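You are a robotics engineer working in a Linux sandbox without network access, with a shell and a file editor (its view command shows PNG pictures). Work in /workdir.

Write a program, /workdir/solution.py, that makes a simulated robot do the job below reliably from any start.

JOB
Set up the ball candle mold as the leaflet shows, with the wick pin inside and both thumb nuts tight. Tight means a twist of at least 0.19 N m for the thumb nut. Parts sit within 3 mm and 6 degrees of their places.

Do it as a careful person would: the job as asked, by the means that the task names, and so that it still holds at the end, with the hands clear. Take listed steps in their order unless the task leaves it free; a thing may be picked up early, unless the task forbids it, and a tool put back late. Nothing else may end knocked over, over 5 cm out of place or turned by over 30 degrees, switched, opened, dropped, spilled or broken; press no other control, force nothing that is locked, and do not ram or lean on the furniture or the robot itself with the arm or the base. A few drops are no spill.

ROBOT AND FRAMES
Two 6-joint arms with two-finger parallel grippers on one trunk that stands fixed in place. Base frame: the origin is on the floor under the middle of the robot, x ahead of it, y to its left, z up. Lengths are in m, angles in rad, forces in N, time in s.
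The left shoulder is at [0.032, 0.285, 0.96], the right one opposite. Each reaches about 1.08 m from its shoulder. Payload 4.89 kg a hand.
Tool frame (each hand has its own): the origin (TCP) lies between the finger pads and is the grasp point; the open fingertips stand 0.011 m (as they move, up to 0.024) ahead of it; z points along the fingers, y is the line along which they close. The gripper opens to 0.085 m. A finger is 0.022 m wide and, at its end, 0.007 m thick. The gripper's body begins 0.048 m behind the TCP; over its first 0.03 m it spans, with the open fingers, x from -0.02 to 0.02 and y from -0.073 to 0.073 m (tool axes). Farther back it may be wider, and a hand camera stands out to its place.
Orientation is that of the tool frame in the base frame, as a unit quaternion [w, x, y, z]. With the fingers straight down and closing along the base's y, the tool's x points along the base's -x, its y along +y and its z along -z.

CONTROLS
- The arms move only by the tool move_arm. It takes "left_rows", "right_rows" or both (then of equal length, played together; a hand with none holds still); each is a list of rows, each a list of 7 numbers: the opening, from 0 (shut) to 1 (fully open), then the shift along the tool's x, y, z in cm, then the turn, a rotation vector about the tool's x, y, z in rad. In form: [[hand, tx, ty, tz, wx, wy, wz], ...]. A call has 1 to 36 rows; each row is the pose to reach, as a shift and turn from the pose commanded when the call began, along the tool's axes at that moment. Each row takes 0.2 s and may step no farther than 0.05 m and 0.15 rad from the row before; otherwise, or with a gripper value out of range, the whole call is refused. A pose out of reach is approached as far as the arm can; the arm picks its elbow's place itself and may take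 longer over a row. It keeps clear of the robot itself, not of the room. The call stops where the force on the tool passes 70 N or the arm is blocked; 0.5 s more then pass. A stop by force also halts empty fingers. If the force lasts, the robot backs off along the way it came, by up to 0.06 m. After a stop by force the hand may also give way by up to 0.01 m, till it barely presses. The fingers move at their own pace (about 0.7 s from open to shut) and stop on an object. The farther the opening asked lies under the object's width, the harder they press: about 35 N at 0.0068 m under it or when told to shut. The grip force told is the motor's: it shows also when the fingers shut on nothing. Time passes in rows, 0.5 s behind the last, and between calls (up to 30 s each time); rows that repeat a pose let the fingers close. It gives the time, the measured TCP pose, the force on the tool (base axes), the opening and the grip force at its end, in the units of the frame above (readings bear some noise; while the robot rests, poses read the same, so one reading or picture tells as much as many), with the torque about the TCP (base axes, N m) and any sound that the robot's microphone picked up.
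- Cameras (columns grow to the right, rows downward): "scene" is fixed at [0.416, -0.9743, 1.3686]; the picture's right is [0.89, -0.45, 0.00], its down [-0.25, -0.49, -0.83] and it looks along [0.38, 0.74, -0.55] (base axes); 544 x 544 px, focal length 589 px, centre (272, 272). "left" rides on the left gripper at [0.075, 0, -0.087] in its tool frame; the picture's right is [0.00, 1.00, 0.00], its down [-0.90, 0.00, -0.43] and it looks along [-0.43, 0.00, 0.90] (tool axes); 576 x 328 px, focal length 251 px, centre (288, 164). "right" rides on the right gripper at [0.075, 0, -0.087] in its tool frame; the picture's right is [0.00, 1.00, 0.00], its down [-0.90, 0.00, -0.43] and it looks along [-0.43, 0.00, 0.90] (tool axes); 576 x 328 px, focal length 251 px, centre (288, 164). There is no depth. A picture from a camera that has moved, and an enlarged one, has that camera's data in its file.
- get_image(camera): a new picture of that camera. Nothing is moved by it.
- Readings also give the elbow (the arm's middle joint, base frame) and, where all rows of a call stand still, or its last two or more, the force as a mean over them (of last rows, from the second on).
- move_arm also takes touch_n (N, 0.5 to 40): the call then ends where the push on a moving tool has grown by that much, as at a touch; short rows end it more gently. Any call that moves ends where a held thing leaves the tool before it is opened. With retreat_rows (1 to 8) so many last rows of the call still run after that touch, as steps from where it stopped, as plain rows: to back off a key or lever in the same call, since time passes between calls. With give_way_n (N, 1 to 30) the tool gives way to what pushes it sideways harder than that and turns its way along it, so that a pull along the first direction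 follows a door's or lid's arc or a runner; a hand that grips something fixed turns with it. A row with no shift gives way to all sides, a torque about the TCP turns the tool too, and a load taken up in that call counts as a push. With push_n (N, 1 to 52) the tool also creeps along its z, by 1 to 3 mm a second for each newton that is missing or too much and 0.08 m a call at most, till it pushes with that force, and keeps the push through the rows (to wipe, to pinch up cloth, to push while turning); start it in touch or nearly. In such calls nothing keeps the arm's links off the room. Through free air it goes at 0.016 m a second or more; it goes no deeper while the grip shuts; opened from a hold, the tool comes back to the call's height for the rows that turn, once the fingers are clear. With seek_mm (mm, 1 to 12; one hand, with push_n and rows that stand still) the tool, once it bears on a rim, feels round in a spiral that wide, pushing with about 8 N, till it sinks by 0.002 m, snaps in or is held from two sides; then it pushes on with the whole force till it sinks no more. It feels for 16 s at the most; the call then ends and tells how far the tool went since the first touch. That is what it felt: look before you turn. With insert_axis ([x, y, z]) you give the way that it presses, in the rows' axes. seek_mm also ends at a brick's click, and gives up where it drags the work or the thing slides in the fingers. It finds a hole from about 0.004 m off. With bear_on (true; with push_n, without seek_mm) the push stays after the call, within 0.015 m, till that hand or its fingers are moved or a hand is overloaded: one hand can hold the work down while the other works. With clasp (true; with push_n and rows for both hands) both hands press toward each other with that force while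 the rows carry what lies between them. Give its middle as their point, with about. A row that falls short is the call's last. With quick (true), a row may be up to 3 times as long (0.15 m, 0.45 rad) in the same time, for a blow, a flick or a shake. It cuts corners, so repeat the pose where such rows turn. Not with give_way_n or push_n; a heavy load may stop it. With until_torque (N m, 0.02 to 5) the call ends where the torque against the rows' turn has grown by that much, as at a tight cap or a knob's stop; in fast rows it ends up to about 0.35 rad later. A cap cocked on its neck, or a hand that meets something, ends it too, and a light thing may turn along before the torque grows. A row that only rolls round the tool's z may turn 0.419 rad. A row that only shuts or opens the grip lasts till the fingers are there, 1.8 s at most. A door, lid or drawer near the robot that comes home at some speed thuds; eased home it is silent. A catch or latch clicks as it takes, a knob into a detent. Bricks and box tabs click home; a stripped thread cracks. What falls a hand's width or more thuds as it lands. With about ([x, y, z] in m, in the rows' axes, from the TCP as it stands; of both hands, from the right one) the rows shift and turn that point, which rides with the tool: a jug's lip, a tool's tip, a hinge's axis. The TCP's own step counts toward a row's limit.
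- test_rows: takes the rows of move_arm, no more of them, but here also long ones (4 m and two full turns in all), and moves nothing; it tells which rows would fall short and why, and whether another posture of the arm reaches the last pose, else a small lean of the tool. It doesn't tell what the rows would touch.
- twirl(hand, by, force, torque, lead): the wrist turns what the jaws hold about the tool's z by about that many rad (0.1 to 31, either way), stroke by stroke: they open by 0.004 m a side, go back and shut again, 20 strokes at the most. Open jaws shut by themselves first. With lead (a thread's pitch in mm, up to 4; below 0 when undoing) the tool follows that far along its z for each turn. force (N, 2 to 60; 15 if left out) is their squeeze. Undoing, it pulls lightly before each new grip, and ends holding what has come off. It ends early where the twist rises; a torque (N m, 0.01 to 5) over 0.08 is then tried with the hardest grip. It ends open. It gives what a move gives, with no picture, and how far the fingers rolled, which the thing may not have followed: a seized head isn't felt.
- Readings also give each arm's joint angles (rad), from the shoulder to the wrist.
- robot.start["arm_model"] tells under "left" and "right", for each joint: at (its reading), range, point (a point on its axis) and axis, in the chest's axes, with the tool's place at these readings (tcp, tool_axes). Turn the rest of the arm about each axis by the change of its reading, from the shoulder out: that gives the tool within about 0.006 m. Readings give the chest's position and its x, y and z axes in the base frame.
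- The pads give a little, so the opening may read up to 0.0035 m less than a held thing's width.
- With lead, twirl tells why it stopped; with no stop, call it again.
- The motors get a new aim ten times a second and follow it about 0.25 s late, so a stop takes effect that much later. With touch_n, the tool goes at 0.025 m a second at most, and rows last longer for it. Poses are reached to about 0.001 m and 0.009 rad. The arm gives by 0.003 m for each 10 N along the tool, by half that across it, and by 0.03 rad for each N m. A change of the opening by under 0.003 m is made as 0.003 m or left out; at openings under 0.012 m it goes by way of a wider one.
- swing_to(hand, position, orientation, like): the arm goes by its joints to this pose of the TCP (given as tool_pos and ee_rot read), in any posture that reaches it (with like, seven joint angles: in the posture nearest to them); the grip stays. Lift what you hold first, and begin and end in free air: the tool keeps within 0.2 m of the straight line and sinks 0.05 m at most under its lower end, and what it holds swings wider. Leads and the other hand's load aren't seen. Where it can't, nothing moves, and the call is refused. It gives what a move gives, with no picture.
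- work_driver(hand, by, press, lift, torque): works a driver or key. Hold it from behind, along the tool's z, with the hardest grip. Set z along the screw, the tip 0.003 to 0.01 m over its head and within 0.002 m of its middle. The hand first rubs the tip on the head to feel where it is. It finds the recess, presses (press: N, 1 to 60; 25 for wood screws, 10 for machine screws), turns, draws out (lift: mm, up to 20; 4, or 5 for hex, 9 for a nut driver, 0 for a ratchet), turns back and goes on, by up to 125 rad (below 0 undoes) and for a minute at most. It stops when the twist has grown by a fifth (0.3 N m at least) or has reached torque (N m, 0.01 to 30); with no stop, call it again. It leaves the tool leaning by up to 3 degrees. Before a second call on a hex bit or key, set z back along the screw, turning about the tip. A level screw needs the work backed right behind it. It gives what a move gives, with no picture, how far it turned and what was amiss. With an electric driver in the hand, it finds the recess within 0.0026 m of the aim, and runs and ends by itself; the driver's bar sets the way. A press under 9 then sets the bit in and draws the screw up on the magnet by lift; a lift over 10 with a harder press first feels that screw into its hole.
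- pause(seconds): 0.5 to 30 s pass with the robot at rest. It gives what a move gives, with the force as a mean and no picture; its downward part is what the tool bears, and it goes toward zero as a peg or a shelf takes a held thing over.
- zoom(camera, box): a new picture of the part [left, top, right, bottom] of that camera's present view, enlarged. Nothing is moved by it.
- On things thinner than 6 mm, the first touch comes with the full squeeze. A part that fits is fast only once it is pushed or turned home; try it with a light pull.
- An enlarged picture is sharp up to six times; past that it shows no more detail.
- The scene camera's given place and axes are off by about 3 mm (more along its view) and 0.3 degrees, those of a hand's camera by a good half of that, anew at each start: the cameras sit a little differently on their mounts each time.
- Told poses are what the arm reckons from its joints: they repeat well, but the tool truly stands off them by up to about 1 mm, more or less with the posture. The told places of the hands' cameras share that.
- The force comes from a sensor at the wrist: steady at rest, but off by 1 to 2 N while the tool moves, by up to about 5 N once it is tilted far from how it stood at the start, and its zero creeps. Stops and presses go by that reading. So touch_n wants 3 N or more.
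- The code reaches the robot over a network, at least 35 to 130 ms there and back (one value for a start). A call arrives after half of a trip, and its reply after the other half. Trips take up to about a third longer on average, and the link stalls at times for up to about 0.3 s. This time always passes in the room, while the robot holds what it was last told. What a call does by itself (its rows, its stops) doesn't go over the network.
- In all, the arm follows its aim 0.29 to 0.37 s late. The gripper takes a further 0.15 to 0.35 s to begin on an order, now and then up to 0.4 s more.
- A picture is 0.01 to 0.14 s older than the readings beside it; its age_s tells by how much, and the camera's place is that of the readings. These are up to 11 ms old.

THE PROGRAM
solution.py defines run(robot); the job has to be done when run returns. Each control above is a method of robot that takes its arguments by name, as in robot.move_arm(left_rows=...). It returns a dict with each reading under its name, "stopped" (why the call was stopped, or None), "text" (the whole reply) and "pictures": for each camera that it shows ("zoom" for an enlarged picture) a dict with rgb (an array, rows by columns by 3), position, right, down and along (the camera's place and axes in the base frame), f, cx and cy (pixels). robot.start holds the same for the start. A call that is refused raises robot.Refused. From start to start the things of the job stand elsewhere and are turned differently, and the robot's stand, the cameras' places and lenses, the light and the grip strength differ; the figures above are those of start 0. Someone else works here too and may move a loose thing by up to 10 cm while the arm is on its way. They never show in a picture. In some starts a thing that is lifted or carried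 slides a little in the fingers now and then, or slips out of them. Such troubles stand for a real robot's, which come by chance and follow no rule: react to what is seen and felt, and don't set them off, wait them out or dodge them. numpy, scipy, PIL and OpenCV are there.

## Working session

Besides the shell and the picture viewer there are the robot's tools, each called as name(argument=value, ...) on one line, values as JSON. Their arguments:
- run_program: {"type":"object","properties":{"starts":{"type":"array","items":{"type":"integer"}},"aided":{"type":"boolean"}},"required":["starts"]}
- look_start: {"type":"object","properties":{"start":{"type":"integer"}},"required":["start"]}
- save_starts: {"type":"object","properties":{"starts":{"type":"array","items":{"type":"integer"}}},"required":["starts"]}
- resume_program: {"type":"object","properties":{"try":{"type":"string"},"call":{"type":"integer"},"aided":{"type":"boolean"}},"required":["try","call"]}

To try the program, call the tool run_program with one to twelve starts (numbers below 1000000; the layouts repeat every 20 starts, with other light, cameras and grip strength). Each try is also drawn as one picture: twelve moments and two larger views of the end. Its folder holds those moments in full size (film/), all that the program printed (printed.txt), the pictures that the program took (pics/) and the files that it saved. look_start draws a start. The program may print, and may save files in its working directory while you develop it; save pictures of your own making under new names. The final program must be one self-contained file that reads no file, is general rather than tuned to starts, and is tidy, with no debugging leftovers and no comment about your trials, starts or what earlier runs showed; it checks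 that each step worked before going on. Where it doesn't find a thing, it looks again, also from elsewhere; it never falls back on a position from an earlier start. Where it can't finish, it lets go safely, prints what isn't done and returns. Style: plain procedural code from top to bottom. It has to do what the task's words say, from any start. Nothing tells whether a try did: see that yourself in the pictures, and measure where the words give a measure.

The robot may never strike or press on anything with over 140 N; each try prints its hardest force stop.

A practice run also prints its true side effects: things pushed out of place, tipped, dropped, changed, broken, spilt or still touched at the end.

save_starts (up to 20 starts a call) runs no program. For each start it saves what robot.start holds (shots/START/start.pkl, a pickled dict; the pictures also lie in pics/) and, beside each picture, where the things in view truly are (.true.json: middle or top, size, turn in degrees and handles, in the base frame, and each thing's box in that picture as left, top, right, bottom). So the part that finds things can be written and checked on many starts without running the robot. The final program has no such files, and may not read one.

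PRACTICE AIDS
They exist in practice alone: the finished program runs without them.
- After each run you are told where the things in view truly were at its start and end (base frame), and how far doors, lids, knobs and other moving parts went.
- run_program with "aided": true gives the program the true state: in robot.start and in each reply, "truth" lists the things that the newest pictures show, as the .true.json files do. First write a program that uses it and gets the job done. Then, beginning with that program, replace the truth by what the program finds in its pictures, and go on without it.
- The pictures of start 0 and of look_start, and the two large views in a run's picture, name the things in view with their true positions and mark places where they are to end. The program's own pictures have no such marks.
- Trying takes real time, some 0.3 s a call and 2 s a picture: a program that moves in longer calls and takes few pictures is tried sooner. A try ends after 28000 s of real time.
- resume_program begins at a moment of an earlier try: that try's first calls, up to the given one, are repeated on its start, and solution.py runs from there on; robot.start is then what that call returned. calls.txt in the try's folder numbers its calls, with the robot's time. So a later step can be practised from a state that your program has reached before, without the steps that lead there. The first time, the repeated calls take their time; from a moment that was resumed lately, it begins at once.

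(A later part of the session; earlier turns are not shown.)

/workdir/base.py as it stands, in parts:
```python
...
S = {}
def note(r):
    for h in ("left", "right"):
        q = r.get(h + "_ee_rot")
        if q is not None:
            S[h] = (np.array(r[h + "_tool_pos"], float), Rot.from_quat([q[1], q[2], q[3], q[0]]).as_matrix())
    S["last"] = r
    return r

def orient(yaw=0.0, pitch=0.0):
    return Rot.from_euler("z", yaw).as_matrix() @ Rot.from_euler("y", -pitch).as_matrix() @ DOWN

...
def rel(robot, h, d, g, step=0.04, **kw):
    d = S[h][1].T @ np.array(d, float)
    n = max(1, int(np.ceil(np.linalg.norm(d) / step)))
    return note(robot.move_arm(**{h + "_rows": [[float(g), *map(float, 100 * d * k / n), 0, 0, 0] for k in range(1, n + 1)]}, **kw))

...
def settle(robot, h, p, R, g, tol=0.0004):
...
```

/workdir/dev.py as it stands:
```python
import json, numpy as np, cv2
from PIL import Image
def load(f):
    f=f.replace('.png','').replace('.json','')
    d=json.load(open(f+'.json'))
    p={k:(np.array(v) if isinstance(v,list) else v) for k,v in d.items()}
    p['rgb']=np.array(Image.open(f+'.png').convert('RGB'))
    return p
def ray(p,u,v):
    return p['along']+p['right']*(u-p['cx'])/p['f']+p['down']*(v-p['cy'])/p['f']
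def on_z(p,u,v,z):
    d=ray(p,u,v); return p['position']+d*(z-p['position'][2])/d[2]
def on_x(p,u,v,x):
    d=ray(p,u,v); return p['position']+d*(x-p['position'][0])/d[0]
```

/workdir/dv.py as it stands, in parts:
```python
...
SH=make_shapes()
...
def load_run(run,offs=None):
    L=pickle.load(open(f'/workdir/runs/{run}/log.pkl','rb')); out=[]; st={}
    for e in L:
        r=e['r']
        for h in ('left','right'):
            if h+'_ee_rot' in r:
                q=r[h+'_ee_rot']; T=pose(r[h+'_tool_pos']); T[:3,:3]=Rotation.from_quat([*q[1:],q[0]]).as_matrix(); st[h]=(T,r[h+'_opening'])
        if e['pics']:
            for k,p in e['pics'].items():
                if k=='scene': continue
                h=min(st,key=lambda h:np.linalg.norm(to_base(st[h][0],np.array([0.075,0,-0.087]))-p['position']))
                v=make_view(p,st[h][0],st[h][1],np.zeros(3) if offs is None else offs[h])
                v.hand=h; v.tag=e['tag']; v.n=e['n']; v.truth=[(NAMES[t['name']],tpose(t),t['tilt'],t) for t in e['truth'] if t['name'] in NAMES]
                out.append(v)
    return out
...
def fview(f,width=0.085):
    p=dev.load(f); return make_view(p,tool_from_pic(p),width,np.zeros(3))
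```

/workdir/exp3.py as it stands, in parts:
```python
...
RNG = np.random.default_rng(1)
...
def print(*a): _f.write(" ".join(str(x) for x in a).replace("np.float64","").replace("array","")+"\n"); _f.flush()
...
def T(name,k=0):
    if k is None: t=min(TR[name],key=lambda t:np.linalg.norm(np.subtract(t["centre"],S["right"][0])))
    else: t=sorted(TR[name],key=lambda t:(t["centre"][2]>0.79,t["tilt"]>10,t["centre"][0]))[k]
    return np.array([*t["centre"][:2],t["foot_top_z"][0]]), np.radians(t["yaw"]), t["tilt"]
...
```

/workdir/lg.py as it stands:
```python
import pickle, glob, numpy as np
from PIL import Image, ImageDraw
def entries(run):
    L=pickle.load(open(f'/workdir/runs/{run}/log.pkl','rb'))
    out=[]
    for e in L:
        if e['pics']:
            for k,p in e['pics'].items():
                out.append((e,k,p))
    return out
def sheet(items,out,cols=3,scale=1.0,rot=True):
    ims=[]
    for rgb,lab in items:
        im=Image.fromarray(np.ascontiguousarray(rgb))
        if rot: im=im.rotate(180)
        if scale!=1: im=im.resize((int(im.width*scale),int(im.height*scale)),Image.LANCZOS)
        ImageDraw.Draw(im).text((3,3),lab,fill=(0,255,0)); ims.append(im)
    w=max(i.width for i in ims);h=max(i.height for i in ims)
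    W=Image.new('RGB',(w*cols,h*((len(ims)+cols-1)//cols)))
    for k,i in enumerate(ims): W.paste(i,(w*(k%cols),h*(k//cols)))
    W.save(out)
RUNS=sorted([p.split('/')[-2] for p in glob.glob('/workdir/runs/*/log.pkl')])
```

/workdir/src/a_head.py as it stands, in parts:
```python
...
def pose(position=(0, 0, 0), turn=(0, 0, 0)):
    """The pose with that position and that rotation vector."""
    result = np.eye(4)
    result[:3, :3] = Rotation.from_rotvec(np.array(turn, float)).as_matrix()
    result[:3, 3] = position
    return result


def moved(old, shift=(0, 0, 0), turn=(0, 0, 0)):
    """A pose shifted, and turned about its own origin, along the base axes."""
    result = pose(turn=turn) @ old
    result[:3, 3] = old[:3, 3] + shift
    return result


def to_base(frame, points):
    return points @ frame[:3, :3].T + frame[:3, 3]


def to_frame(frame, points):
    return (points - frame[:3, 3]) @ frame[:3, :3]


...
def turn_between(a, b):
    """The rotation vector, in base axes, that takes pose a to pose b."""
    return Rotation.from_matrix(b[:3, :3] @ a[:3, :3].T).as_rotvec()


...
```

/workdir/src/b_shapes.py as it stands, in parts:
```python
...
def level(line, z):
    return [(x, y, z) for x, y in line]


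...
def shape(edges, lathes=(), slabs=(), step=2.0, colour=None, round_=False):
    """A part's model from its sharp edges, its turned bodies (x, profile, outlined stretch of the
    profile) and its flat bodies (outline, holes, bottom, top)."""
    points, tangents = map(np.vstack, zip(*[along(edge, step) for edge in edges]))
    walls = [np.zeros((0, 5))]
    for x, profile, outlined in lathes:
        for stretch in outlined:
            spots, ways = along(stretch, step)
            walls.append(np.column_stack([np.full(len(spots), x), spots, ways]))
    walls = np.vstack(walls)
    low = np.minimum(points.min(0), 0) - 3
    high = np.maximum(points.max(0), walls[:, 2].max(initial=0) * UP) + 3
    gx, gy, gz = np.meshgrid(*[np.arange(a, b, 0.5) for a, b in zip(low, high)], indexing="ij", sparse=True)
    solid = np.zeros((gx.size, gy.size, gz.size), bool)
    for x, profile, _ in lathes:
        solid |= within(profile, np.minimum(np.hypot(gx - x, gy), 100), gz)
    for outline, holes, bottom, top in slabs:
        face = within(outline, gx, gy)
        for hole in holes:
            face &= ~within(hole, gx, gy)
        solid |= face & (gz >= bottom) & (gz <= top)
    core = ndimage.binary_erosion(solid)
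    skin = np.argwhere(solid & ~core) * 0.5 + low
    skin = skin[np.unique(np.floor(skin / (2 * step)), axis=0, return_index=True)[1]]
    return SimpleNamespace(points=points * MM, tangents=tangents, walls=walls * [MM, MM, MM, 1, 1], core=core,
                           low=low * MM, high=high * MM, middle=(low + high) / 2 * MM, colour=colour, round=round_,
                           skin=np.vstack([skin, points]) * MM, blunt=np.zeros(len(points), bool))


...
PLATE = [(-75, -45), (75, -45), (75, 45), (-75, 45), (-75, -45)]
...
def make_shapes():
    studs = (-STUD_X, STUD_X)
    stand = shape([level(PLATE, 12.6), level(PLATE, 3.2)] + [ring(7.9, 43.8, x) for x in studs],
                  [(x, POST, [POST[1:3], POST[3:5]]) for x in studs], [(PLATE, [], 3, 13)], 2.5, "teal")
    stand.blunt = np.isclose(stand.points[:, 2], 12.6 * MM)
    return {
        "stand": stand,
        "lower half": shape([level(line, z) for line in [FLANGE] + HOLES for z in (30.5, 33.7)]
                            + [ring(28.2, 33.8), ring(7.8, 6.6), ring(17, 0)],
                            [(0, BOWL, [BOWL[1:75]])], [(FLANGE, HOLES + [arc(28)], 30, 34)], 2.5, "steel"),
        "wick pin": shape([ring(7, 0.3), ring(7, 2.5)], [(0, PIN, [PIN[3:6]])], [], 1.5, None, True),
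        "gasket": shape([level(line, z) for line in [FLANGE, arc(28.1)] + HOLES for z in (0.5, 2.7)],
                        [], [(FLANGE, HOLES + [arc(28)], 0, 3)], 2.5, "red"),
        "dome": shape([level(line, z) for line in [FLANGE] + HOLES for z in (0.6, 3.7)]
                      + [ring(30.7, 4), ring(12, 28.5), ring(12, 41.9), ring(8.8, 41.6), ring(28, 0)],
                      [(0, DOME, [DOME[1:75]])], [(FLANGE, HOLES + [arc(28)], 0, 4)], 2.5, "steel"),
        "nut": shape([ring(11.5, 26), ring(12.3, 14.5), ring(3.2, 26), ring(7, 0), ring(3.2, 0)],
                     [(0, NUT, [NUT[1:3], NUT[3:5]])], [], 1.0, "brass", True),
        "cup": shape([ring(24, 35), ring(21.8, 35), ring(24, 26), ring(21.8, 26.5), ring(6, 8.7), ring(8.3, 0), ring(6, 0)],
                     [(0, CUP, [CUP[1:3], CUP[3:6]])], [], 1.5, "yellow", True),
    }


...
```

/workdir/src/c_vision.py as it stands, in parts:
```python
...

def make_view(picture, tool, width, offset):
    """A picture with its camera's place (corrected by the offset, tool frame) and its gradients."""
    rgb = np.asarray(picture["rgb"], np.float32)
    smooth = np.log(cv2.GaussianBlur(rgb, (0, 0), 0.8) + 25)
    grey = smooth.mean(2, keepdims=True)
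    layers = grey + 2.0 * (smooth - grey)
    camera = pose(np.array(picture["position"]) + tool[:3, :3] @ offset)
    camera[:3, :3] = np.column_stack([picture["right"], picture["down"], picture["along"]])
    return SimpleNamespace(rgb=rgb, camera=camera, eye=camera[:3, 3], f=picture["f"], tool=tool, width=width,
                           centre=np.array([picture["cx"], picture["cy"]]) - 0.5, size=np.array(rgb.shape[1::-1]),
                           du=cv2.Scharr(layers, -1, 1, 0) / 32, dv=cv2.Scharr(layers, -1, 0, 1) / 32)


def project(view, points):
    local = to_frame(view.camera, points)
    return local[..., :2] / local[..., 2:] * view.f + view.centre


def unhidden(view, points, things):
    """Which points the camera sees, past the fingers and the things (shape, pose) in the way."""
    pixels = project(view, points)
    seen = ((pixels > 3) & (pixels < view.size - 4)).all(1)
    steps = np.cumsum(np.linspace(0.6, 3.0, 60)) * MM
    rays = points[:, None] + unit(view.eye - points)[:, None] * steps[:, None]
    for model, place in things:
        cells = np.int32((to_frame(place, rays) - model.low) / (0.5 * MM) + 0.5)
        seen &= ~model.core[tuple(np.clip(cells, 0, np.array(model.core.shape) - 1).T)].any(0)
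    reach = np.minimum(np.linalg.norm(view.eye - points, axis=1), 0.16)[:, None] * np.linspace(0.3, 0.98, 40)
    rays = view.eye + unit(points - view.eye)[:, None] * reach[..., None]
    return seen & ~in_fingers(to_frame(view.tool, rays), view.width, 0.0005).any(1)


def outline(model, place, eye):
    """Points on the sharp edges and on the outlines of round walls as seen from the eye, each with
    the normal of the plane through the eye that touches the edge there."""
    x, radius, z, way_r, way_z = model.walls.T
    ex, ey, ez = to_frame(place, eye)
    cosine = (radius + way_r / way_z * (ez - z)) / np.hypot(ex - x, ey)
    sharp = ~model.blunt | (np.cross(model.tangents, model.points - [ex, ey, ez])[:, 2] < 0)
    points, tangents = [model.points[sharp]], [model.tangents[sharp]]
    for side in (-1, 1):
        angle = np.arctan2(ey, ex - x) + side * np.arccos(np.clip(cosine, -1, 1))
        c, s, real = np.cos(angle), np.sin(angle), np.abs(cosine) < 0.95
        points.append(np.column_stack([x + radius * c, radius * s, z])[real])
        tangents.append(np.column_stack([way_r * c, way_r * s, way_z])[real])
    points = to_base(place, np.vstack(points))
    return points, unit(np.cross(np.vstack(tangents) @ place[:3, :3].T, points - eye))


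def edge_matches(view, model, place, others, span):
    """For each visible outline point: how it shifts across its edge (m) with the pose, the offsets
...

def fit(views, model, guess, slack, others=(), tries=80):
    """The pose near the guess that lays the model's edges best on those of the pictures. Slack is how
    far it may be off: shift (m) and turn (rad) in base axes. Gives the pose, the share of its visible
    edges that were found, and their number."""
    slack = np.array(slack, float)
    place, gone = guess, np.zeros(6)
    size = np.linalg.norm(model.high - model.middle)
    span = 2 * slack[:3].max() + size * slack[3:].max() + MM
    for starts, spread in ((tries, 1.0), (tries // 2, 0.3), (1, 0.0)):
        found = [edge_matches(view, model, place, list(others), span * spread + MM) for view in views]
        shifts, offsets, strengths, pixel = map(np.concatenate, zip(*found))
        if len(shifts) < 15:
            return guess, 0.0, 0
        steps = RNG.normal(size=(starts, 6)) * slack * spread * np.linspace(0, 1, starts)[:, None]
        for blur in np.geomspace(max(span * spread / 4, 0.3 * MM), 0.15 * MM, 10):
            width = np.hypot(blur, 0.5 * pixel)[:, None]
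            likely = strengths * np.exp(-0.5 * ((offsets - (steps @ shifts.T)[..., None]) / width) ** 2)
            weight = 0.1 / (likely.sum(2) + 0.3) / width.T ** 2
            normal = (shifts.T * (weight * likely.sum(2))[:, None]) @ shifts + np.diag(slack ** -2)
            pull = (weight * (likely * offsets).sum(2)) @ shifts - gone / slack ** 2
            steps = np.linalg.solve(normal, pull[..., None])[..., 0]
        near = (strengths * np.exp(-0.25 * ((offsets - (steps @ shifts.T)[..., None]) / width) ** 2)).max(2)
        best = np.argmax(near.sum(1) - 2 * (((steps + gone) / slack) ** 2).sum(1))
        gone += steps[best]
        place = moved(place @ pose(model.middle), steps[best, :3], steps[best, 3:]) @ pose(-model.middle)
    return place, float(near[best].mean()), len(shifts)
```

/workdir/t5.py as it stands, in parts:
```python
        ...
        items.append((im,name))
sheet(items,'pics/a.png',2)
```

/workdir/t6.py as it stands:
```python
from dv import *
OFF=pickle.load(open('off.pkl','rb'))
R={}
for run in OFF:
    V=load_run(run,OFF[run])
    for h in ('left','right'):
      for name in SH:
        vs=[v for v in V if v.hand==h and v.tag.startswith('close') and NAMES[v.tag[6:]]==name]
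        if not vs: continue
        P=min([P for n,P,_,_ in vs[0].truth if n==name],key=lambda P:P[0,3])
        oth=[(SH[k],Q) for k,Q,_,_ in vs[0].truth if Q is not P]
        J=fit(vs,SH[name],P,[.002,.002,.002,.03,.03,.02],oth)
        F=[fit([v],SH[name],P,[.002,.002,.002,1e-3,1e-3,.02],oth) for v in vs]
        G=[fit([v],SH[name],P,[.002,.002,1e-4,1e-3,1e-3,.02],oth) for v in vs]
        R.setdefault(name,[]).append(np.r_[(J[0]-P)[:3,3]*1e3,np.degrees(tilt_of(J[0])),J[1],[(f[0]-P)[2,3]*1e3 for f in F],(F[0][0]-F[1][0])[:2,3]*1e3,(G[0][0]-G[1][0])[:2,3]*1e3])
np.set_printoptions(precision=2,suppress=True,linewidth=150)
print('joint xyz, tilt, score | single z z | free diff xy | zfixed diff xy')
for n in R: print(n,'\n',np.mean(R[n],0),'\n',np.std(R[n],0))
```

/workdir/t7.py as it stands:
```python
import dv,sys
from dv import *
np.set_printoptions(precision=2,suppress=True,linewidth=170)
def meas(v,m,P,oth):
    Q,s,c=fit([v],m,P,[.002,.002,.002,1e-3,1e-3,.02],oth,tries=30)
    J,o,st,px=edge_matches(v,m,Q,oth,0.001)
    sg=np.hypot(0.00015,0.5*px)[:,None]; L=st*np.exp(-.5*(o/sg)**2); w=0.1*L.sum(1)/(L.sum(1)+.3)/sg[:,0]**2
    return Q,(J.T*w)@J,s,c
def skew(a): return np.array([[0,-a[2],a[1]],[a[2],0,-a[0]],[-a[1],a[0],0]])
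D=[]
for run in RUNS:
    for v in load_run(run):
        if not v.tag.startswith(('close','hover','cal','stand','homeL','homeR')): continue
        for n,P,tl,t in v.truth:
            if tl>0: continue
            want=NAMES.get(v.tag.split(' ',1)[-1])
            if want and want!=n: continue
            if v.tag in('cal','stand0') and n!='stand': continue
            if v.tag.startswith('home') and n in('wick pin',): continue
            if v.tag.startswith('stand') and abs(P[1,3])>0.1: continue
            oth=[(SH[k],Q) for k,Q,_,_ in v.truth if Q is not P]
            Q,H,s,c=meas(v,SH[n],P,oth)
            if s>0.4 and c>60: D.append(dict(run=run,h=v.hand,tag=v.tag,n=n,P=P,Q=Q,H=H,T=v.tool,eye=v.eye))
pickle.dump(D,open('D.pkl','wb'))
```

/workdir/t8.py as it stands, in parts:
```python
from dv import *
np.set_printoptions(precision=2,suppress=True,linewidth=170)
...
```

```bash
cd /workdir && python3 - <<'EOF'
s=open('src/c_vision.py').read()
s=s.replace('''def make_view(picture, tool, width, offset):
    """A picture with its camera's place (corrected by the offset, tool frame) and its gradients."""''','''def make_view(picture, tool, width, mount):
    """A picture with its gradients and its camera's pose, corrected by the mount's error."""''')
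s=s.replace('''    camera = pose(np.array(picture["position"]) + tool[:3, :3] @ offset)
    camera[:3, :3] = np.column_stack([picture["right"], picture["down"], picture["along"]])
    return SimpleNamespace(rgb=rgb, camera=camera, eye=camera[:3, 3], f=picture["f"], tool=tool, width=width,''','''    camera = np.eye(4)
    camera[:3] = np.column_stack([picture[key] for key in ("right", "down", "along", "position")])
    return SimpleNamespace(rgb=rgb, camera=camera @ mount, f=picture["f"], tool=tool, width=width,''')
s=s.replace("view.eye","view.camera[:3, 3]")
a=s.index('def fit(')
s=s[:a]+'''def best_step(matches, slack, gone, span, tries):
    """The change of the unknowns that brings most outline points onto picture edges, from many
    random beginnings, and how well each point then lies."""
    shifts, offsets, strengths, pixel = map(np.concatenate, zip(*matches))
    steps = RNG.normal(size=(tries, len(slack))) * slack * np.linspace(0, 1 if not gone.any() else 0.3, tries)[:, None]
    for blur in np.geomspace(max(span / 4, 0.3 * MM), 0.15 * MM, 10):
        width = np.hypot(blur, 0.5 * pixel)[:, None]
        likely = strengths * np.exp(-0.5 * ((offsets - (steps @ shifts.T)[..., None]) / width) ** 2)
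        weight = 0.1 / (likely.sum(2) + 0.3) / width.T ** 2
        normal = (shifts.T * (weight * likely.sum(2))[:, None]) @ shifts + np.diag(slack ** -2)
        pull = (weight * (likely * offsets).sum(2)) @ shifts - gone / slack ** 2
        steps = np.linalg.solve(normal, pull[..., None])[..., 0]
    near = (strengths * np.exp(-0.25 * ((offsets - (steps @ shifts.T)[..., None]) / width) ** 2)).max(2, initial=0)
    best = np.argmax(near.sum(1) - 2 * (((steps + gone) / slack) ** 2).sum(1))
    return steps[best], near[best]


def stepped(model, place, step):
    return moved(place @ pose(model.middle), step[:3], step[3:6]) @ pose(-model.middle)


def fit(views, model, guess, slack, others=(), tries=80):
    """The pose near the guess that lays the model's edges best on those of the pictures. Slack is how
    far it may be off: shift (m) and turn (rad) in base axes. Gives the pose, the share of its visible
    edges that were found, and their number."""
    slack = np.array(slack, float)
    place, gone = guess, np.zeros(6)
    span = 2 * slack[:3].max() + np.linalg.norm(model.high - model.middle) * slack[3:].max() + MM
    for count, reach in ((tries, span), (tries // 2, 0.3 * span), (1, 0)):
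        matches = [edge_matches(view, model, place, list(others), reach + MM) for view in views]
        step, near = best_step(matches, slack, gone, reach, count)
        place, gone = stepped(model, place, step), gone + step
    return place, near.sum() / max(len(near), 20), len(near)


def fit_mount(views, model, place):
    """The error of a camera's mount, from pictures of one thing on the bench seen from all round."""
    slack = np.array([4 * MM, 4 * MM, 0.3 * MM, 1e-3, 1e-3, 0.02] + [2 * MM] * 3 + [0.003] * 3)
    mount, gone = np.eye(4), np.zeros(12)
    for count, reach in ((150, 6 * MM), (50, 2 * MM), (1, 0)):
        matches = []
        for view in views:
            shifts, *rest = edge_matches(view, model, place, [], reach + MM)
            lever = to_base(place, model.middle) - view.camera[:3, 3]
            turns, axes = shifts[:, 3:] + np.cross(lever, shifts[:, :3]), view.camera[:3, :3]
            matches.append((np.hstack([shifts, -shifts[:, :3] @ axes, -turns @ axes]), *rest))
        step, near = best_step(matches, slack, gone, reach, count)
        place, gone, mount = stepped(model, place, step), gone + step, mount @ pose(step[6:9], step[9:])
        for view in views:
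            view.camera = view.camera @ pose(step[6:9], step[9:])
    return mount, place, near.mean()

'''
open('src/c_vision.py','w').write(s)
s=open('dv.py').read()
s=s.replace("np.zeros(3) if offs is None","np.eye(4) if offs is None").replace("width,np.zeros(3))","width,np.eye(4))").replace("v.eye","v.camera[:3,3]")
open('dv.py','w').write(s)
EOF
cat > t3.py <<'EOF'
from dv import *
import sys
np.set_printoptions(precision=2,suppress=True,linewidth=170)
OFF={}
for run in RUNS:
    if run.startswith('011'):
        V=load_run(run); OFF[run]={}
        for h in ('left','right'):
            vs=[v for v in V if v.hand==h and v.tag in ('cal','close mold stand')]
            P=[P for n,P,tl,t in vs[0].truth if n=='stand'][0]
            M,Q,s=fit_mount(vs,SH['stand'],P); OFF[run][h]=M
            F=[fit([v],SH['stand'],Q,[.002,.002,.002,1e-3,1e-3,.02])[0] for v in vs]
            print(run,h,M[:3,3]*1e3,np.degrees(turn_between(np.eye(4),M)),(Q-P)[:3,3]*1e3,round(s,2),np.array([(f-Q)[:3,3] for f in F]).T.ravel()*1e3)
pickle.dump(OFF,open('off.pkl','wb'))
EOF
python3 t3.py; python3 t6.py
```

```text
011_start15 left [ 0.99  0.42 -0.37] [ 0.07 -0.01 -0.07] [0.48 1.07 0.12] 0.67 [ 0.34 -0.16  0.1  -0.26 -0.02 -0.27 -0.04  0.01  0.18  0.02 -0.62 -0.41 -0.25  0.44  0.26]
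011_start15 right [-1.11 -0.49 -2.24] [ 0.04 -0.13 -0.17] [ 0.39 -0.89  0.03] 0.68 [-0.06  0.18 -0.06  0.07 -0.18 -0.09  0.15 -0.18  0.01 -0.1  -0.26 -0.31  0.23  0.03  0.24]
011_start16 left [-2.78 -0.42 -1.38] [ 0.09  0.18 -0.24] [-0.41 -0.24 -0.12] 0.69 [ 0.48 -0.    0.13  0.17 -0.06 -0.28  0.16 -0.16 -0.17  0.15 -0.65 -0.    0.03 -0.56 -0.  ]
011_start16 right [1.59 0.57 1.21] [ 0.06 -0.19  0.09] [ 0.65  0.23 -0.18] 0.69 [ 0.65  0.13  0.17 -0.16  0.13 -0.33  0.05  0.08 -0.09  0.12 -0.58 -0.13 -0.28 -0.52 -0.1 ]
011_start17 left [-0.83  0.49 -1.48] [-0.01  0.2  -0.08] [ 0.48  1.32 -0.04] 0.62 [-0.18 -0.35  0.7  -0.02 -1.06 -0.15  0.27  0.05  0.24 -0.78 -0.36  0.76 -0.85  0.76  0.49]
011_start17 right [ 1.17  1.29 -0.76] [ 0.03 -0.23  0.01] [0.82 0.52 0.24] 0.62 [ 0.07 -0.16  0.17 -0.06  0.11  0.17 -0.13  0.19 -0.13  0.14  0.15  0.26 -0.69 -0.08  0.15]
011_start18 left [-0.82 -0.61 -5.04] [ 0.03 -0.08  0.09] [-0.74  0.85 -0.05] 0.7 [ 0.14  0.1   0.04  1.38 -0.31  0.02  0.01  0.06 -1.47 -0.13 -0.28 -0.15 -0.35 -2.18  0.46]
011_start18 right [ 1.37  0.28 -3.17] [-0.16 -0.09 -0.01] [1.21 0.44 0.45] 0.68 [ 0.34 -0.18 -0.24 -0.2   0.16 -0.09 -0.01 -0.    0.   -0.1  -0.92 -0.05 -0.02  0.46  0.31]
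011_start19 left [0.73 0.63 0.96] [ 0.04 -0.02 -0.14] [ 0.64 -0.15 -0.21] 0.68 [ 0.16  0.21 -0.03 -0.26  0.1  -0.09  0.02 -0.01  0.15  0.01 -0.   -0.22 -0.08  0.13 -0.11]
011_start19 right [ 1.94  0.04 -2.05] [ 0.15 -0.13  0.01] [ 0.43  0.72 -0.12] 0.66 [ 0.22  0.09 -0.05 -0.21  0.17 -0.07  0.09 -0.   -0.06  0.1  -0.27 -0.01  0.04 -0.14 -0.06]
011_start20 left [-1.96 -0.2  -2.14] [ 0.11 -0.05  0.14] [-0.53  1.47  0.17] 0.62 [-0.02 -0.01 -0.16  0.2  -0.01  0.06  0.02 -0.07 -0.21 -0.02  0.21 -0.14  0.23 -0.56  0.21]
011_start20 right [-0.14  0.63  0.73] [ 0.04 -0.15 -0.13] [ 0.64 -0.01  0.32] 0.66 [-0.    0.12 -0.13 -0.22  0.49 -0.03  0.11 -0.19  0.02  0.7   0.09 -0.18 -0.12  0.12 -0.32]
joint xyz, tilt, score | single z z | free diff xy | zfixed diff xy
stand 
 [ 0.26  0.46  0.18  0.15  0.68 -0.13  0.2   0.09 -0.14 -0.15 -0.05] 
 [0.58 0.67 0.29 0.09 0.03 0.82 0.33 0.66 0.55 0.39 0.34]
lower half 
 [-0.15  0.55 -0.49  0.68  0.65  0.06  0.32  0.98  0.38  0.73  0.28] 
 [0.7  0.52 0.31 0.22 0.03 0.3  0.41 0.15 0.21 0.23 0.16]
dome 
 [-0.01  0.56 -0.51  0.16  0.66 -0.34  0.57  1.09  0.39  0.55  0.41] 
 [0.69 0.58 0.38 0.09 0.05 0.3  0.41 0.48 0.45 0.29 0.43]
wick pin 
 [ 0.32  0.01  0.84  0.3   0.61  0.48  0.41 -0.07 -0.42 -0.11 -0.7 ] 
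 [0.5  0.71 0.53 0.21 0.05 0.22 0.33 0.43 0.36 0.34 0.43]
gasket 
 [ 0.09 -0.05  0.19  0.27  0.67  0.74  0.68  0.    0.48 -0.05 -0.  ] 
 [0.27 0.6  0.4  0.14 0.02 0.52 0.5  0.2  0.24 0.23 0.28]
nut 
 [ 0.45 -0.02  0.59  0.18  0.68  1.79  1.02 -0.5   0.51 -0.15 -0.39] 
 [0.5  0.55 0.34 0.09 0.02 0.32 0.2  0.11 0.24 0.15 0.27]
cup 
 [ 0.48 -0.09  0.59  0.47  0.82  1.01  1.22  0.1   0.52 -0.1  -0.36] 
 [0.62 0.51 0.24 0.21 0.01 0.47 0.43 0.26 0.26 0.21 0.17]
```

```bash
cd /workdir && cat > t9.py <<'EOF'
from dv import *
OFF=pickle.load(open('off.pkl','rb'))
rows=[]
for run in OFF:
    V=load_run(run,OFF[run]); strips=[]
    for h in ('left','right'):
        vs=[v for v in V if v.hand==h and v.tag in ('cal','close mold stand')]
        P=[P for n,P,tl,t in vs[0].truth if n=='stand'][0]
        Q=fit(vs,SH['stand'],P,[.002,.002,.002,1e-3,1e-3,.02])[0]
        for v in vs:
            e=to_frame(Q,v.camera[:3,3]); col=[]
            for ax,half,other in ((1,.045,.04),(0,.075,.03)):
                for sg in (np.sign(e[ax]),-np.sign(e[ax])):
                    s=np.linspace(-other,other,60); o=np.arange(-0.005,0.010,0.0001)
                    p=np.zeros((len(o),60,3)); p[...,1-ax]=s; p[...,ax]=sg*(half+o[:,None]); p[...,2]=0.0126
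                    im=cv2.remap(v.rgb,np.float32(project(v,to_base(Q,p))),None,cv2.INTER_CUBIC)
                    st=np.repeat(np.median(im,1)[:,None],32,1); st=255*(np.clip(st,0,255)/255)**0.6
                    st[50,:6]=(0,255,0)
                    if sg*e[ax]>half:
                        k=int(50+1e4*0.0094*(sg*e[ax]-half)/(e[2]-0.0032))
                        if k<150: st[k,:6]=(255,0,0)
                    col.append(st)
            strips.append(np.hstack(col+[np.zeros((150,6,3))]))
    rows.append(np.hstack(strips))
im=np.uint8(np.vstack(rows)); cv2.imwrite('pics/a.png',cv2.resize(im[...,::-1],None,fx=1.3,fy=1.3))
EOF
python3 t9.py
```

```text
(no output)
```

View /workdir/pics/a.png

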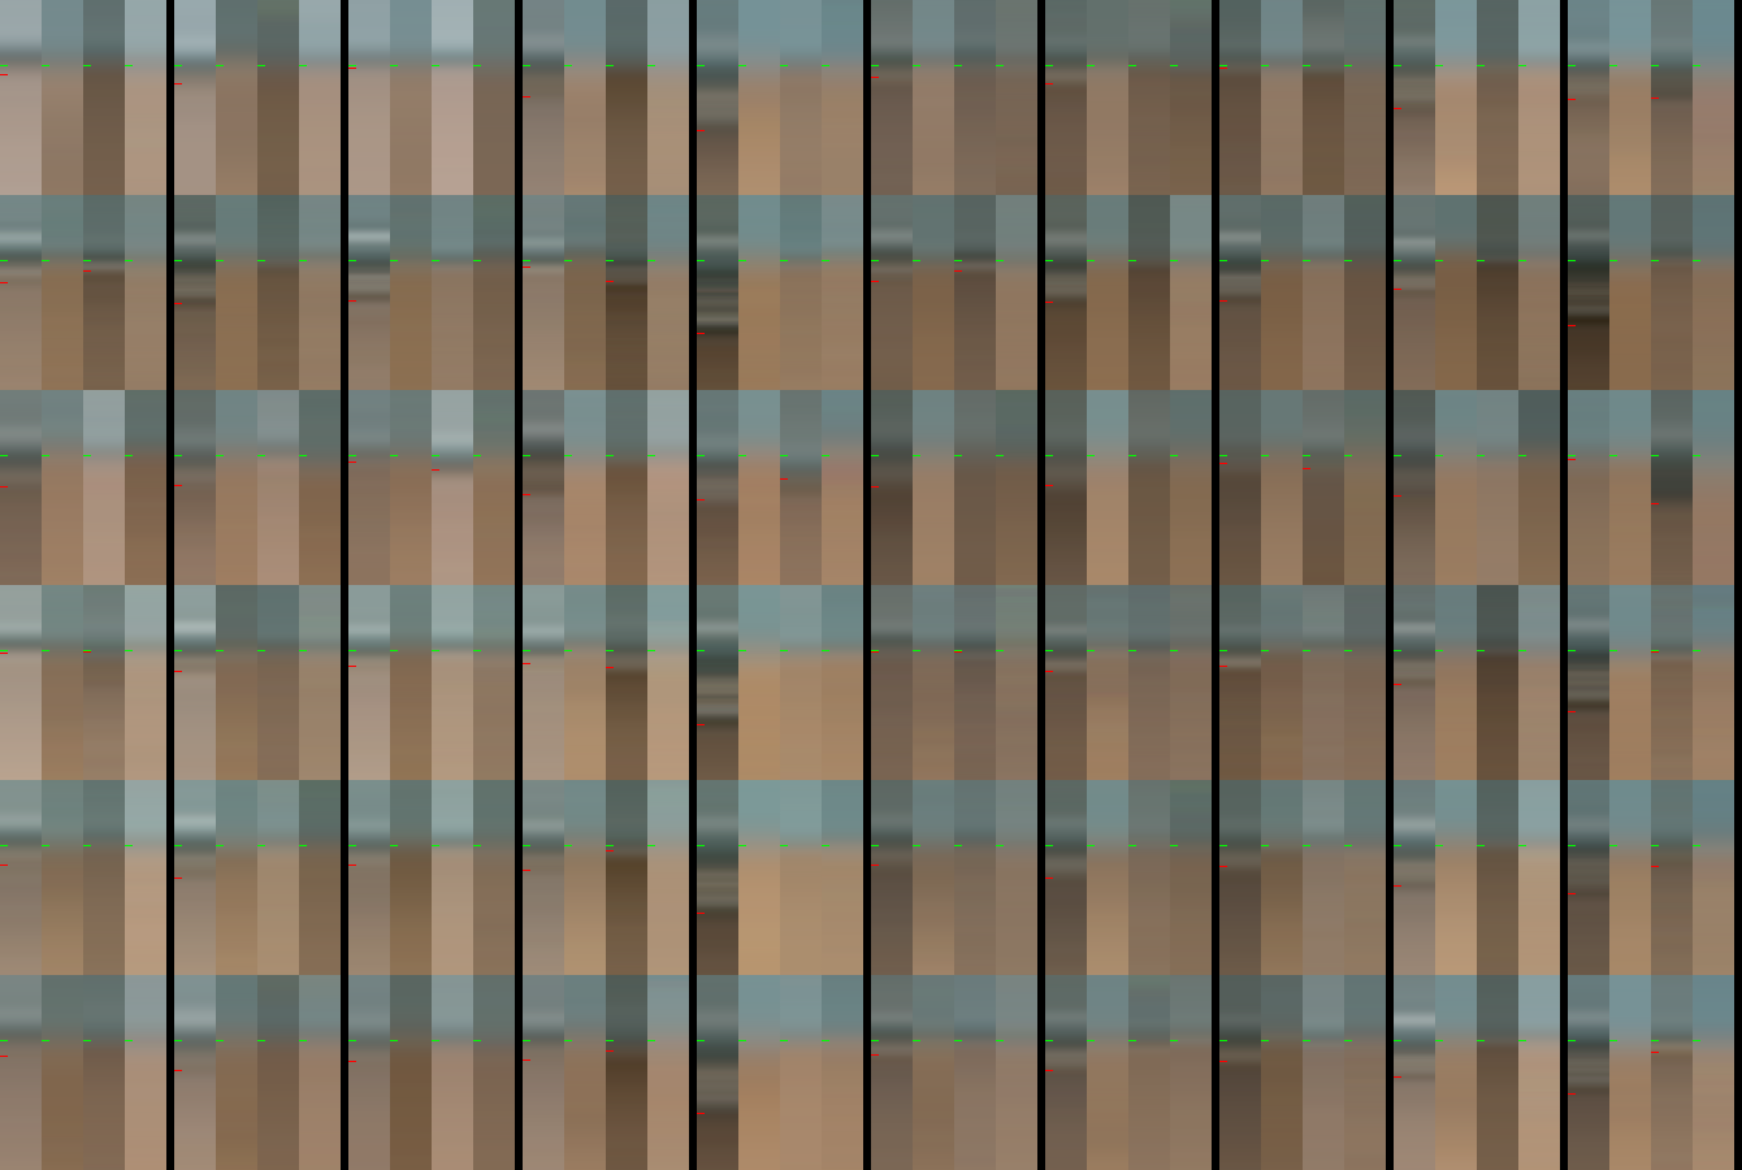

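```bash
cd /workdir && python3 - <<'EOF'
s=open('src/c_vision.py').read()
s=s.replace('''    smooth = np.log(cv2.GaussianBlur(rgb, (0, 0), 0.8) + 25)
    grey = smooth.mean(2, keepdims=True)
    layers = grey + 2.0 * (smooth - grey)
''','''    smooth = cv2.GaussianBlur(rgb, (0, 0), 0.7)
    grey = smooth.mean(2, keepdims=True)
    layers = grey + 2.0 * (smooth - grey)
    light = 32 * (cv2.GaussianBlur(grey, (0, 0), 8)[..., None] + 25)
''').replace("1, 0) / 32","1, 0) / light").replace("0, 1) / 32","0, 1) / light")
s=s.replace("""    sharp = ~model.blunt | (np.cross(model.tangents, model.points - [ex, ey, ez])[:, 2] < 0)
    points, tangents = [model.points[sharp]], [model.tangents[sharp]]
""","""    outward = np.cross(model.tangents, UP)
    facing = (outward * ([ex, ey, ez] - model.points)).sum(1) > 0
    points, tangents = [model.points - outward * (model.rounding * facing)[:, None]], [model.tangents]
""")
open('src/c_vision.py','w').write(s)
s=open('src/b_shapes.py').read()
s=s.replace("blunt=np.zeros(len(points), bool)","rounding=0.0").replace("stand.blunt = np.isclose(stand.points[:, 2], 12.6 * MM)","stand.rounding = 1.1 * MM * np.isclose(stand.points[:, 2], 12.6 * MM)")
s=s.replace("level(PLATE, 3.2)]","level(PLATE[1:3], 3.2), level(PLATE[3:], 3.2)]").replace("[(PLATE, [], 3, 13)]","[(PLATE, [], 2, 12.5)]")
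open('src/b_shapes.py','w').write(s)
EOF
python3 t3.py; python3 t6.py;  python3 t7.py; python3 t8.py | grep -v "stand[456]"
```

```text
011_start15 left [0.84 0.32 0.06] [ 0.08 -0.03  0.  ] [ 0.19  0.9  -0.05] 0.72 [ 0.33 -0.12  0.28 -0.22 -0.27 -0.27 -0.05  0.01  0.07  0.04 -0.82 -0.33 -0.25  0.29  0.42]
011_start15 right [-1.26 -0.7  -1.7 ] [ 0.03 -0.13 -0.11] [ 0.16 -0.95 -0.11] 0.7 [ 0.05  0.26 -0.23  0.12 -0.53 -0.17  0.14 -0.16  0.01 -0.47 -0.69 -0.41  0.57 -0.1   0.78]
011_start16 left [-2.41 -0.44 -0.69] [ 0.08  0.12 -0.19] [-0.67 -0.24 -0.06] 0.72 [ 0.69  0.07  0.18 -0.2   0.07 -0.59  0.02 -0.05  0.01  0.18 -0.91 -0.2  -0.2   0.23 -0.15]
011_start16 right [1.81 0.68 1.31] [ 0.06 -0.24  0.12] [0.42 0.15 0.05] 0.73 [-0.3  -0.06  0.03 -0.04  0.08  0.36 -0.03  0.06 -0.12  0.13  0.95  0.08 -0.08 -0.57 -0.05]
011_start17 left [-0.89  0.37 -0.21] [-0.01  0.1   0.14] [ 0.17  0.9  -0.12] 0.62 [-0.18  0.   -0.06  0.4  -1.3  -0.4   0.19 -0.06  0.03 -0.65 -0.97  0.16  0.46  0.02  1.  ]
011_start17 right [0.42 0.82 0.09] [-0.03 -0.13  0.05] [0.35 0.45 0.37] 0.63 [ 0.13 -0.1  -0.86  0.2  -0.33  0.07 -0.05 -0.43 -0.11 -0.33 -0.31  0.15  1.08 -0.38  1.03]
011_start18 left [-0.97 -0.74 -4.56] [ 0.02 -0.07  0.12] [-0.91  0.77 -0.1 ] 0.75 [ 0.2   0.1  -0.02 -0.22 -0.12 -0.   -0.04  0.06  0.06 -0.09 -0.43 -0.13 -0.23  0.07  0.27]
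011_start18 right [ 1.37  0.13 -2.94] [-0.18 -0.1   0.01] [1.02 0.36 0.51] 0.71 [ 0.22 -0.23 -0.33 -0.13  0.05 -0.02 -0.04 -0.03 -0.03 -0.17 -0.68  0.08  0.11  0.34  0.38]
011_start19 left [0.5  0.63 1.27] [ 0.06 -0.01 -0.11] [ 0.37 -0.31 -0.26] 0.76 [ 0.14  0.22 -0.02 -0.13 -0.07 -0.05  0.   -0.02  0.05  0.01 -0.08 -0.29  0.02 -0.09  0.04]
011_start19 right [ 1.73 -0.12 -1.7 ] [ 0.13 -0.12  0.08] [ 0.14  0.6  -0.07] 0.72 [ 0.22 -0.05 -0.06  0.02 -0.55 -0.09  0.09  0.03 -0.06 -0.95 -0.37  0.04  0.08 -0.35  1.06]
011_start20 left [-2.34 -0.12 -1.52] [ 0.15 -0.    0.13] [-0.8   1.29  0.08] 0.72 [ 0.08 -0.01 -0.11  0.24 -0.07 -0.   -0.03  0.01 -0.36 -0.08 -0.05 -0.2   0.23 -0.64  0.24]
011_start20 right [-0.13  0.51  1.07] [ 0.03 -0.18 -0.07] [ 0.41 -0.15  0.37] 0.74 [ 0.06 -0.   -0.07 -0.08 -0.48 -0.05  0.11 -0.13  0.02 -0.88 -0.05 -0.09 -0.18 -0.04  1.21]
joint xyz, tilt, score | single z z | free diff xy | zfixed diff xy
stand 
 [ 0.07  0.31  0.12  0.19  0.71 -0.06  0.58  0.31  0.24 -0.07  0.01] 
 [0.59 0.59 0.35 0.1  0.04 0.39 0.58 0.53 0.41 0.36 0.26]
lower half 
 [-0.17  0.48 -0.68  0.26  0.66 -0.84 -0.22  0.74 -0.16  0.54  0.22] 
 [0.54 0.46 0.29 0.1  0.02 0.3  0.36 0.23 0.14 0.32 0.11]
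dome 
 [ 0.02  0.38 -0.69  0.18  0.69 -1.14 -0.09  0.74 -0.05  0.36  0.32] 
 [0.64 0.51 0.4  0.1  0.02 0.28 0.26 0.34 0.3  0.21 0.34]
wick pin 
 [ 0.34 -0.08  0.88  0.28  0.64  0.1   0.6   0.11 -0.34 -0.08 -0.6 ] 
 [0.48 0.72 0.84 0.16 0.04 0.25 0.41 0.45 0.42 0.48 0.49]
gasket 
 [ 0.23 -0.24  0.32  0.21  0.64  0.26  0.5   0.15  0.11 -0.02 -0.23] 
 [0.29 0.62 0.39 0.07 0.02 0.43 0.43 0.29 0.31 0.34 0.32]
nut 
 [ 0.45 -0.1   0.6   0.18  0.66  1.78  0.94 -0.68  0.45 -0.3  -0.42] 
 [0.48 0.52 0.4  0.15 0.05 0.35 0.16 0.14 0.31 0.24 0.34]
cup 
 [ 0.41 -0.21  0.53  0.32  0.84  0.68  0.86 -0.04  0.25 -0.2  -0.37] 
 [0.62 0.52 0.21 0.2  0.03 0.43 0.31 0.19 0.3  0.19 0.18]
cam sd 1.0652236741191532
('close', 'cup') 12 z bias -0.18 sd 0.39 xy [ 0.37 -0.34]
('homeR', 'cup') 12 z bias 0.33 sd 0.55 xy [0.31 0.81]
('hover', 'cup') 9 z bias 0.45 sd 0.38 xy [-0.31  0.19]
('close', 'dome') 12 z bias -0.29 sd 0.67 xy [0.56 0.77]
('homeL', 'dome') 12 z bias 0.04 sd 0.70 xy [0.35 0.82]
('hover', 'dome') 15 z bias -1.33 sd 0.25 xy [0.49 0.69]
('close', 'gasket') 12 z bias -0.52 sd 0.38 xy [ 0.24 -0.16]
('homeR', 'gasket') 12 z bias 0.24 sd 0.51 xy [-0.07  1.25]
('hover', 'gasket') 16 z bias 0.45 sd 0.34 xy [-0.52  0.06]
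('stand3', 'gasket') 13 z bias 0.91 sd 0.36 xy [-0.61  0.83]
('close', 'lower half') 12 z bias -0.22 sd 0.37 xy [0.14 0.94]
('homeL', 'lower half') 12 z bias 0.08 sd 0.75 xy [0.04 0.66]
('hover', 'lower half') 15 z bias -0.70 sd 0.21 xy [0.04 0.47]
('stand1', 'lower half') 14 z bias 0.58 sd 0.56 xy [-0.05 -0.07]
('stand2', 'lower half') 14 z bias 0.53 sd 0.56 xy [-0.04 -0.  ]
('stand3', 'lower half') 13 z bias 2.17 sd 0.50 xy [-0.34  0.46]
('close', 'nut') 22 z bias 0.21 sd 0.60 xy [ 0.19 -0.07]
('homeR', 'nut') 24 z bias -0.59 sd 0.61 xy [0.95 0.35]
('hover', 'nut') 44 z bias 0.92 sd 0.92 xy [-0.23  0.03]
('cal', 'stand') 36 z bias -1.18 sd 0.78 xy [0.77 0.63]
('close', 'stand') 24 z bias -0.74 sd 0.58 xy [1.08 0.64]
('homeL', 'stand') 12 z bias -0.08 sd 0.75 xy [0.59 0.79]
('homeR', 'stand') 12 z bias -0.33 sd 0.53 xy [0.85 0.78]
('stand0', 'stand') 28 z bias -0.72 sd 0.71 xy [0.47 0.25]
('stand1', 'stand') 14 z bias -0.56 sd 0.59 xy [0.75 0.09]
('stand2', 'stand') 14 z bias -0.59 sd 0.64 xy [0.71 0.07]
('stand3', 'stand') 13 z bias -0.96 sd 0.26 xy [0.56 0.42]
('close', 'wick pin') 12 z bias -0.14 sd 0.73 xy [0.49 0.04]
('hover', 'wick pin') 14 z bias -0.59 sd 1.28 xy [0.08 0.14]
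('stand2', 'wick pin') 13 z bias -0.07 sd 1.08 xy [0.63 0.34]
('stand3', 'wick pin') 12 z bias 0.55 sd 0.81 xy [0.58 0.26]Traceback (most recent call last):
  File "/workdir/t7.py", line 23, in <module>
    if s>0.4 and c>60: D.append(dict(run=run,h=v.hand,tag=v.tag,n=n,P=P,Q=Q,H=H,T=v.tool,eye=v.eye))
                                                                                             ^^^^^
AttributeError: 'types.SimpleNamespace' object has no attribute 'eye'
```

```bash
cd /workdir && cat base.py > solution.py && cat >> solution.py <<'EOF'
def run(robot):
    note(robot.start); h="right"
    note(robot.pause(seconds=0.5))
    p0,R0=S[h]; R0=orient(np.arctan2(-R0[0,1],R0[1,1]),0)
    def st(): 
        r=robot.get_image(camera="left" if 0 else "right"); 
        return [(t["centre"],t["tilt"]) for t in r["truth"] if t["name"]=="mold stand" or (t["name"]=="thumb nut" and t["centre"][2]>0.8)]
    print("p0",p0,st())
    for d in (3.0,2.4,1.9,1.5,1.1,0.7):
        rel(robot,h,[0,0,0.004],0,step=0.002)
        settle(robot,h,p0+[DX*d/1000,DY*d/1000,0.004],R0,0,tol=0.00025)
        rel(robot,h,[0,0,-0.008],0,step=0.001,touch_n=4); a=(S[h][0]-p0)*1000
        note(robot.move_arm(right_rows=[[0,0,0,0,0,0,0.2*k] for k in range(1,12)],push_n=4)); b=(S[h][0]-p0)*1000
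        F1=S["last"]["right_contact_force"]; t=st()
        rel(robot,h,[0,0,0.004],0,step=0.001,touch_n=7); s=S["last"]["stopped"]; note(robot.pause(seconds=0.5))
        print(d,"touch",a.round(1),"turned",b.round(1),F1,"pull",((S[h][0]-p0)*1000).round(1),S["last"]["right_contact_force"],bool(s),t)
        if s: break
DX,DY=1,0
EOF
```

```text
(no output)
```

resume_program(try="006_start0", call=107, aided=true)

```text
start 0: the program ran to its end; ended at 144 s after 18 calls; force stops 0; side effects: mold nut b is still touched; picture: runs/012_start0/film.png
truly, at the start (base frame, m): mold stand middle [0.839, -0.018, 0.771], turned -83.0 degrees; lower mold half middle [0.77, 0.153, 0.757], turned -82.0 degrees; wick pin middle [0.874, -0.172, 0.799], turned -90.0 degrees; red gasket middle [0.866, -0.25, 0.755], turned 0.0 degrees; domed mold half middle [0.89, 0.155, 0.761], turned -91.0 degrees; yellow pouring cup middle [0.926, -0.172, 0.762], turned -90.0 degrees; thumb nut middle [0.833, -0.172, 0.758], turned -90.0 degrees; thumb nut middle [0.791, -0.171, 0.758], turned -90.0 degrees; wick bar middle [0.628, 0.314, 0.746], turned 0.0 degrees; wick bar middle [0.628, 0.361, 0.746], turned 0.0 degrees; wick bar middle [0.628, 0.408, 0.746], turned 0.0 degrees; wick bar middle [0.628, 0.455, 0.746], turned 0.0 degrees; parts board middle [0.866, -0.22, 0.748], turned -90.0 degrees
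truly, at the end (base frame, m): mold stand middle [0.84, -0.018, 0.771], turned -82.0 degrees; lower mold half middle [0.84, -0.018, 0.771], turned -82.0 degrees; wick pin middle [0.84, -0.018, 0.811], turned -92.0 degrees; red gasket middle [0.84, -0.017, 0.79], turned 98.0 degrees; domed mold half middle [0.84, -0.018, 0.812], turned -82.0 degrees; yellow pouring cup middle [0.926, -0.172, 0.762], turned -90.0 degrees; thumb nut middle [0.833, -0.172, 0.758], turned -90.0 degrees; thumb nut middle [0.848, -0.073, 0.814], turned 144.0 degrees; parts board middle [0.866, -0.22, 0.748], turned -90.0 degrees; wick bar middle [0.628, 0.314, 0.746], turned 0.0 degrees; wick bar middle [0.628, 0.361, 0.746], turned 0.0 degrees; wick bar middle [0.628, 0.408, 0.746], turned 0.0 degrees; wick bar middle [0.628, 0.455, 0.746], turned 0.0 degrees; red wick stopper middle [0.683, 0.525, 0.746], turned -90.0 degrees; red wick stopper middle [0.733, 0.525, 0.746], turned -90.0 degrees
p0 [ 0.846  -0.0731  0.8411] [([0.839, -0.018, 0.771], 0), ([0.846, -0.072, 0.814], 0)]
settled 2 [ 0.  -0.2 -0.4] [ 6. -4. -0.]
3.0 touch [2.9 0.2 1.4] turned [ 3.3 -0.3  1.4] [-0.6, -1.4, 2.6] pull [ 3.3 -0.3  3.4] [-0.1, -0.9, -0.7] False [([0.839, -0.018, 0.771], 0), ([0.848, -0.073, 0.815], 1)]
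settled 0 [-0.1 -0.2 -0.1] [ 2. -0.  4.]
2.4 touch [2.7 0.3 1.2] turned [2.3 0.3 0.2] [-0.4, -1.4, 1.8] pull [2.3 0.3 0.2] [-0.4, -0.4, -0.6] True [([0.84, -0.018, 0.771], 0), ([0.848, -0.073, 0.814], 0)]
```

```bash
cd /workdir && cat > t10.py <<'EOF'
from dv import *
import matplotlib; matplotlib.use('Agg'); import matplotlib.pyplot as plt
fig,ax=plt.subplots(2,3,figsize=(17,10)); ax=ax.ravel()
col={'stand':'c','lower half':'gray','dome':'k','gasket':'r','nut':'m','cup':'y','wood':'brown','board':'g'}
allp={k:[] for k in col}
for run in RUNS:
    for v in load_run(run):
        if v.tag not in('survey','homeL','homeR'): continue
        sm=cv2.GaussianBlur(v.rgb,(0,0),1.0); th=[(SH[n],P) for n,P,_,_ in v.truth]
        def px(pts):
            pts=pts[unhidden(v,pts,th)]; u=np.int32(project(v,pts)+.5); return sm[u[:,1],u[:,0]]
        for n,P,_,_ in v.truth:
            if n in col:
                s=SH[n].skin[:-len(SH[n].points)]; c=px(to_base(P,s[RNG.permutation(len(s))[:200]])-0.0005*UP); allp[n].append(c)
            if n=='gasket': allp['board'].append(px(np.c_[P[0,3]+RNG.uniform(-.08,.08,60),P[1,3]+RNG.uniform(-.03,.09,60),np.full(60,.745)]))
        allp['wood'].append(px(np.c_[RNG.uniform(.71,.99,60),RNG.uniform(-.1,.23,60),np.full(60,.74)]))
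for k,n in enumerate(['stand','dome','gasket','nut','cup','lower half']):
    for m in ('wood','board',n):
        c=np.vstack(allp[m])+4; c=c[RNG.permutation(len(c))[:2500]]
        ax[k].scatter(np.log(c[:,0]/c[:,1]),np.log(c[:,1]/c[:,2]),s=2,c=col[m])
    ax[k].set_xlim(-.8,1.5); ax[k].set_ylim(-.4,2.6); ax[k].grid(); ax[k].set_title(n)
plt.tight_layout(); plt.savefig('pics/a.png',dpi=80)
OFF=pickle.load(open('off.pkl','rb')); V=load_run('011_start19',OFF['011_start19']); items=[]
v=[v for v in V if v.tag=='homeR' and v.hand=='right'][0]
for z in (0.745,0.754):
    a,b=np.meshgrid(np.arange(0.09,-0.09,-0.00025),np.arange(0.11,-0.11,-0.00025))
    im=cv2.remap(np.uint8(v.rgb),np.float32(project(v,np.dstack([b+0.852,a-0.213,a*0+z]))),None,cv2.INTER_CUBIC)
    for k in range(0,900,40): cv2.line(im,(k,0),(k,880),(0,255,0) if k!=360 else (0,0,255),1); cv2.line(im,(0,k),(720,k),(0,255,0) if k!=440 else (0,0,255),1)
    items.append((im,'z%.3f'%z))
sheet(items,'pics/b.png',2,rot=False)
EOF
python3 t10.py
```

```text
Traceback (most recent call last):
  File "/workdir/t10.py", line 2, in <module>
    import matplotlib; matplotlib.use('Agg'); import matplotlib.pyplot as plt
    ^^^^^^^^^^^^^^^^^
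ModuleNotFoundError: No module named 'matplotlib'
```

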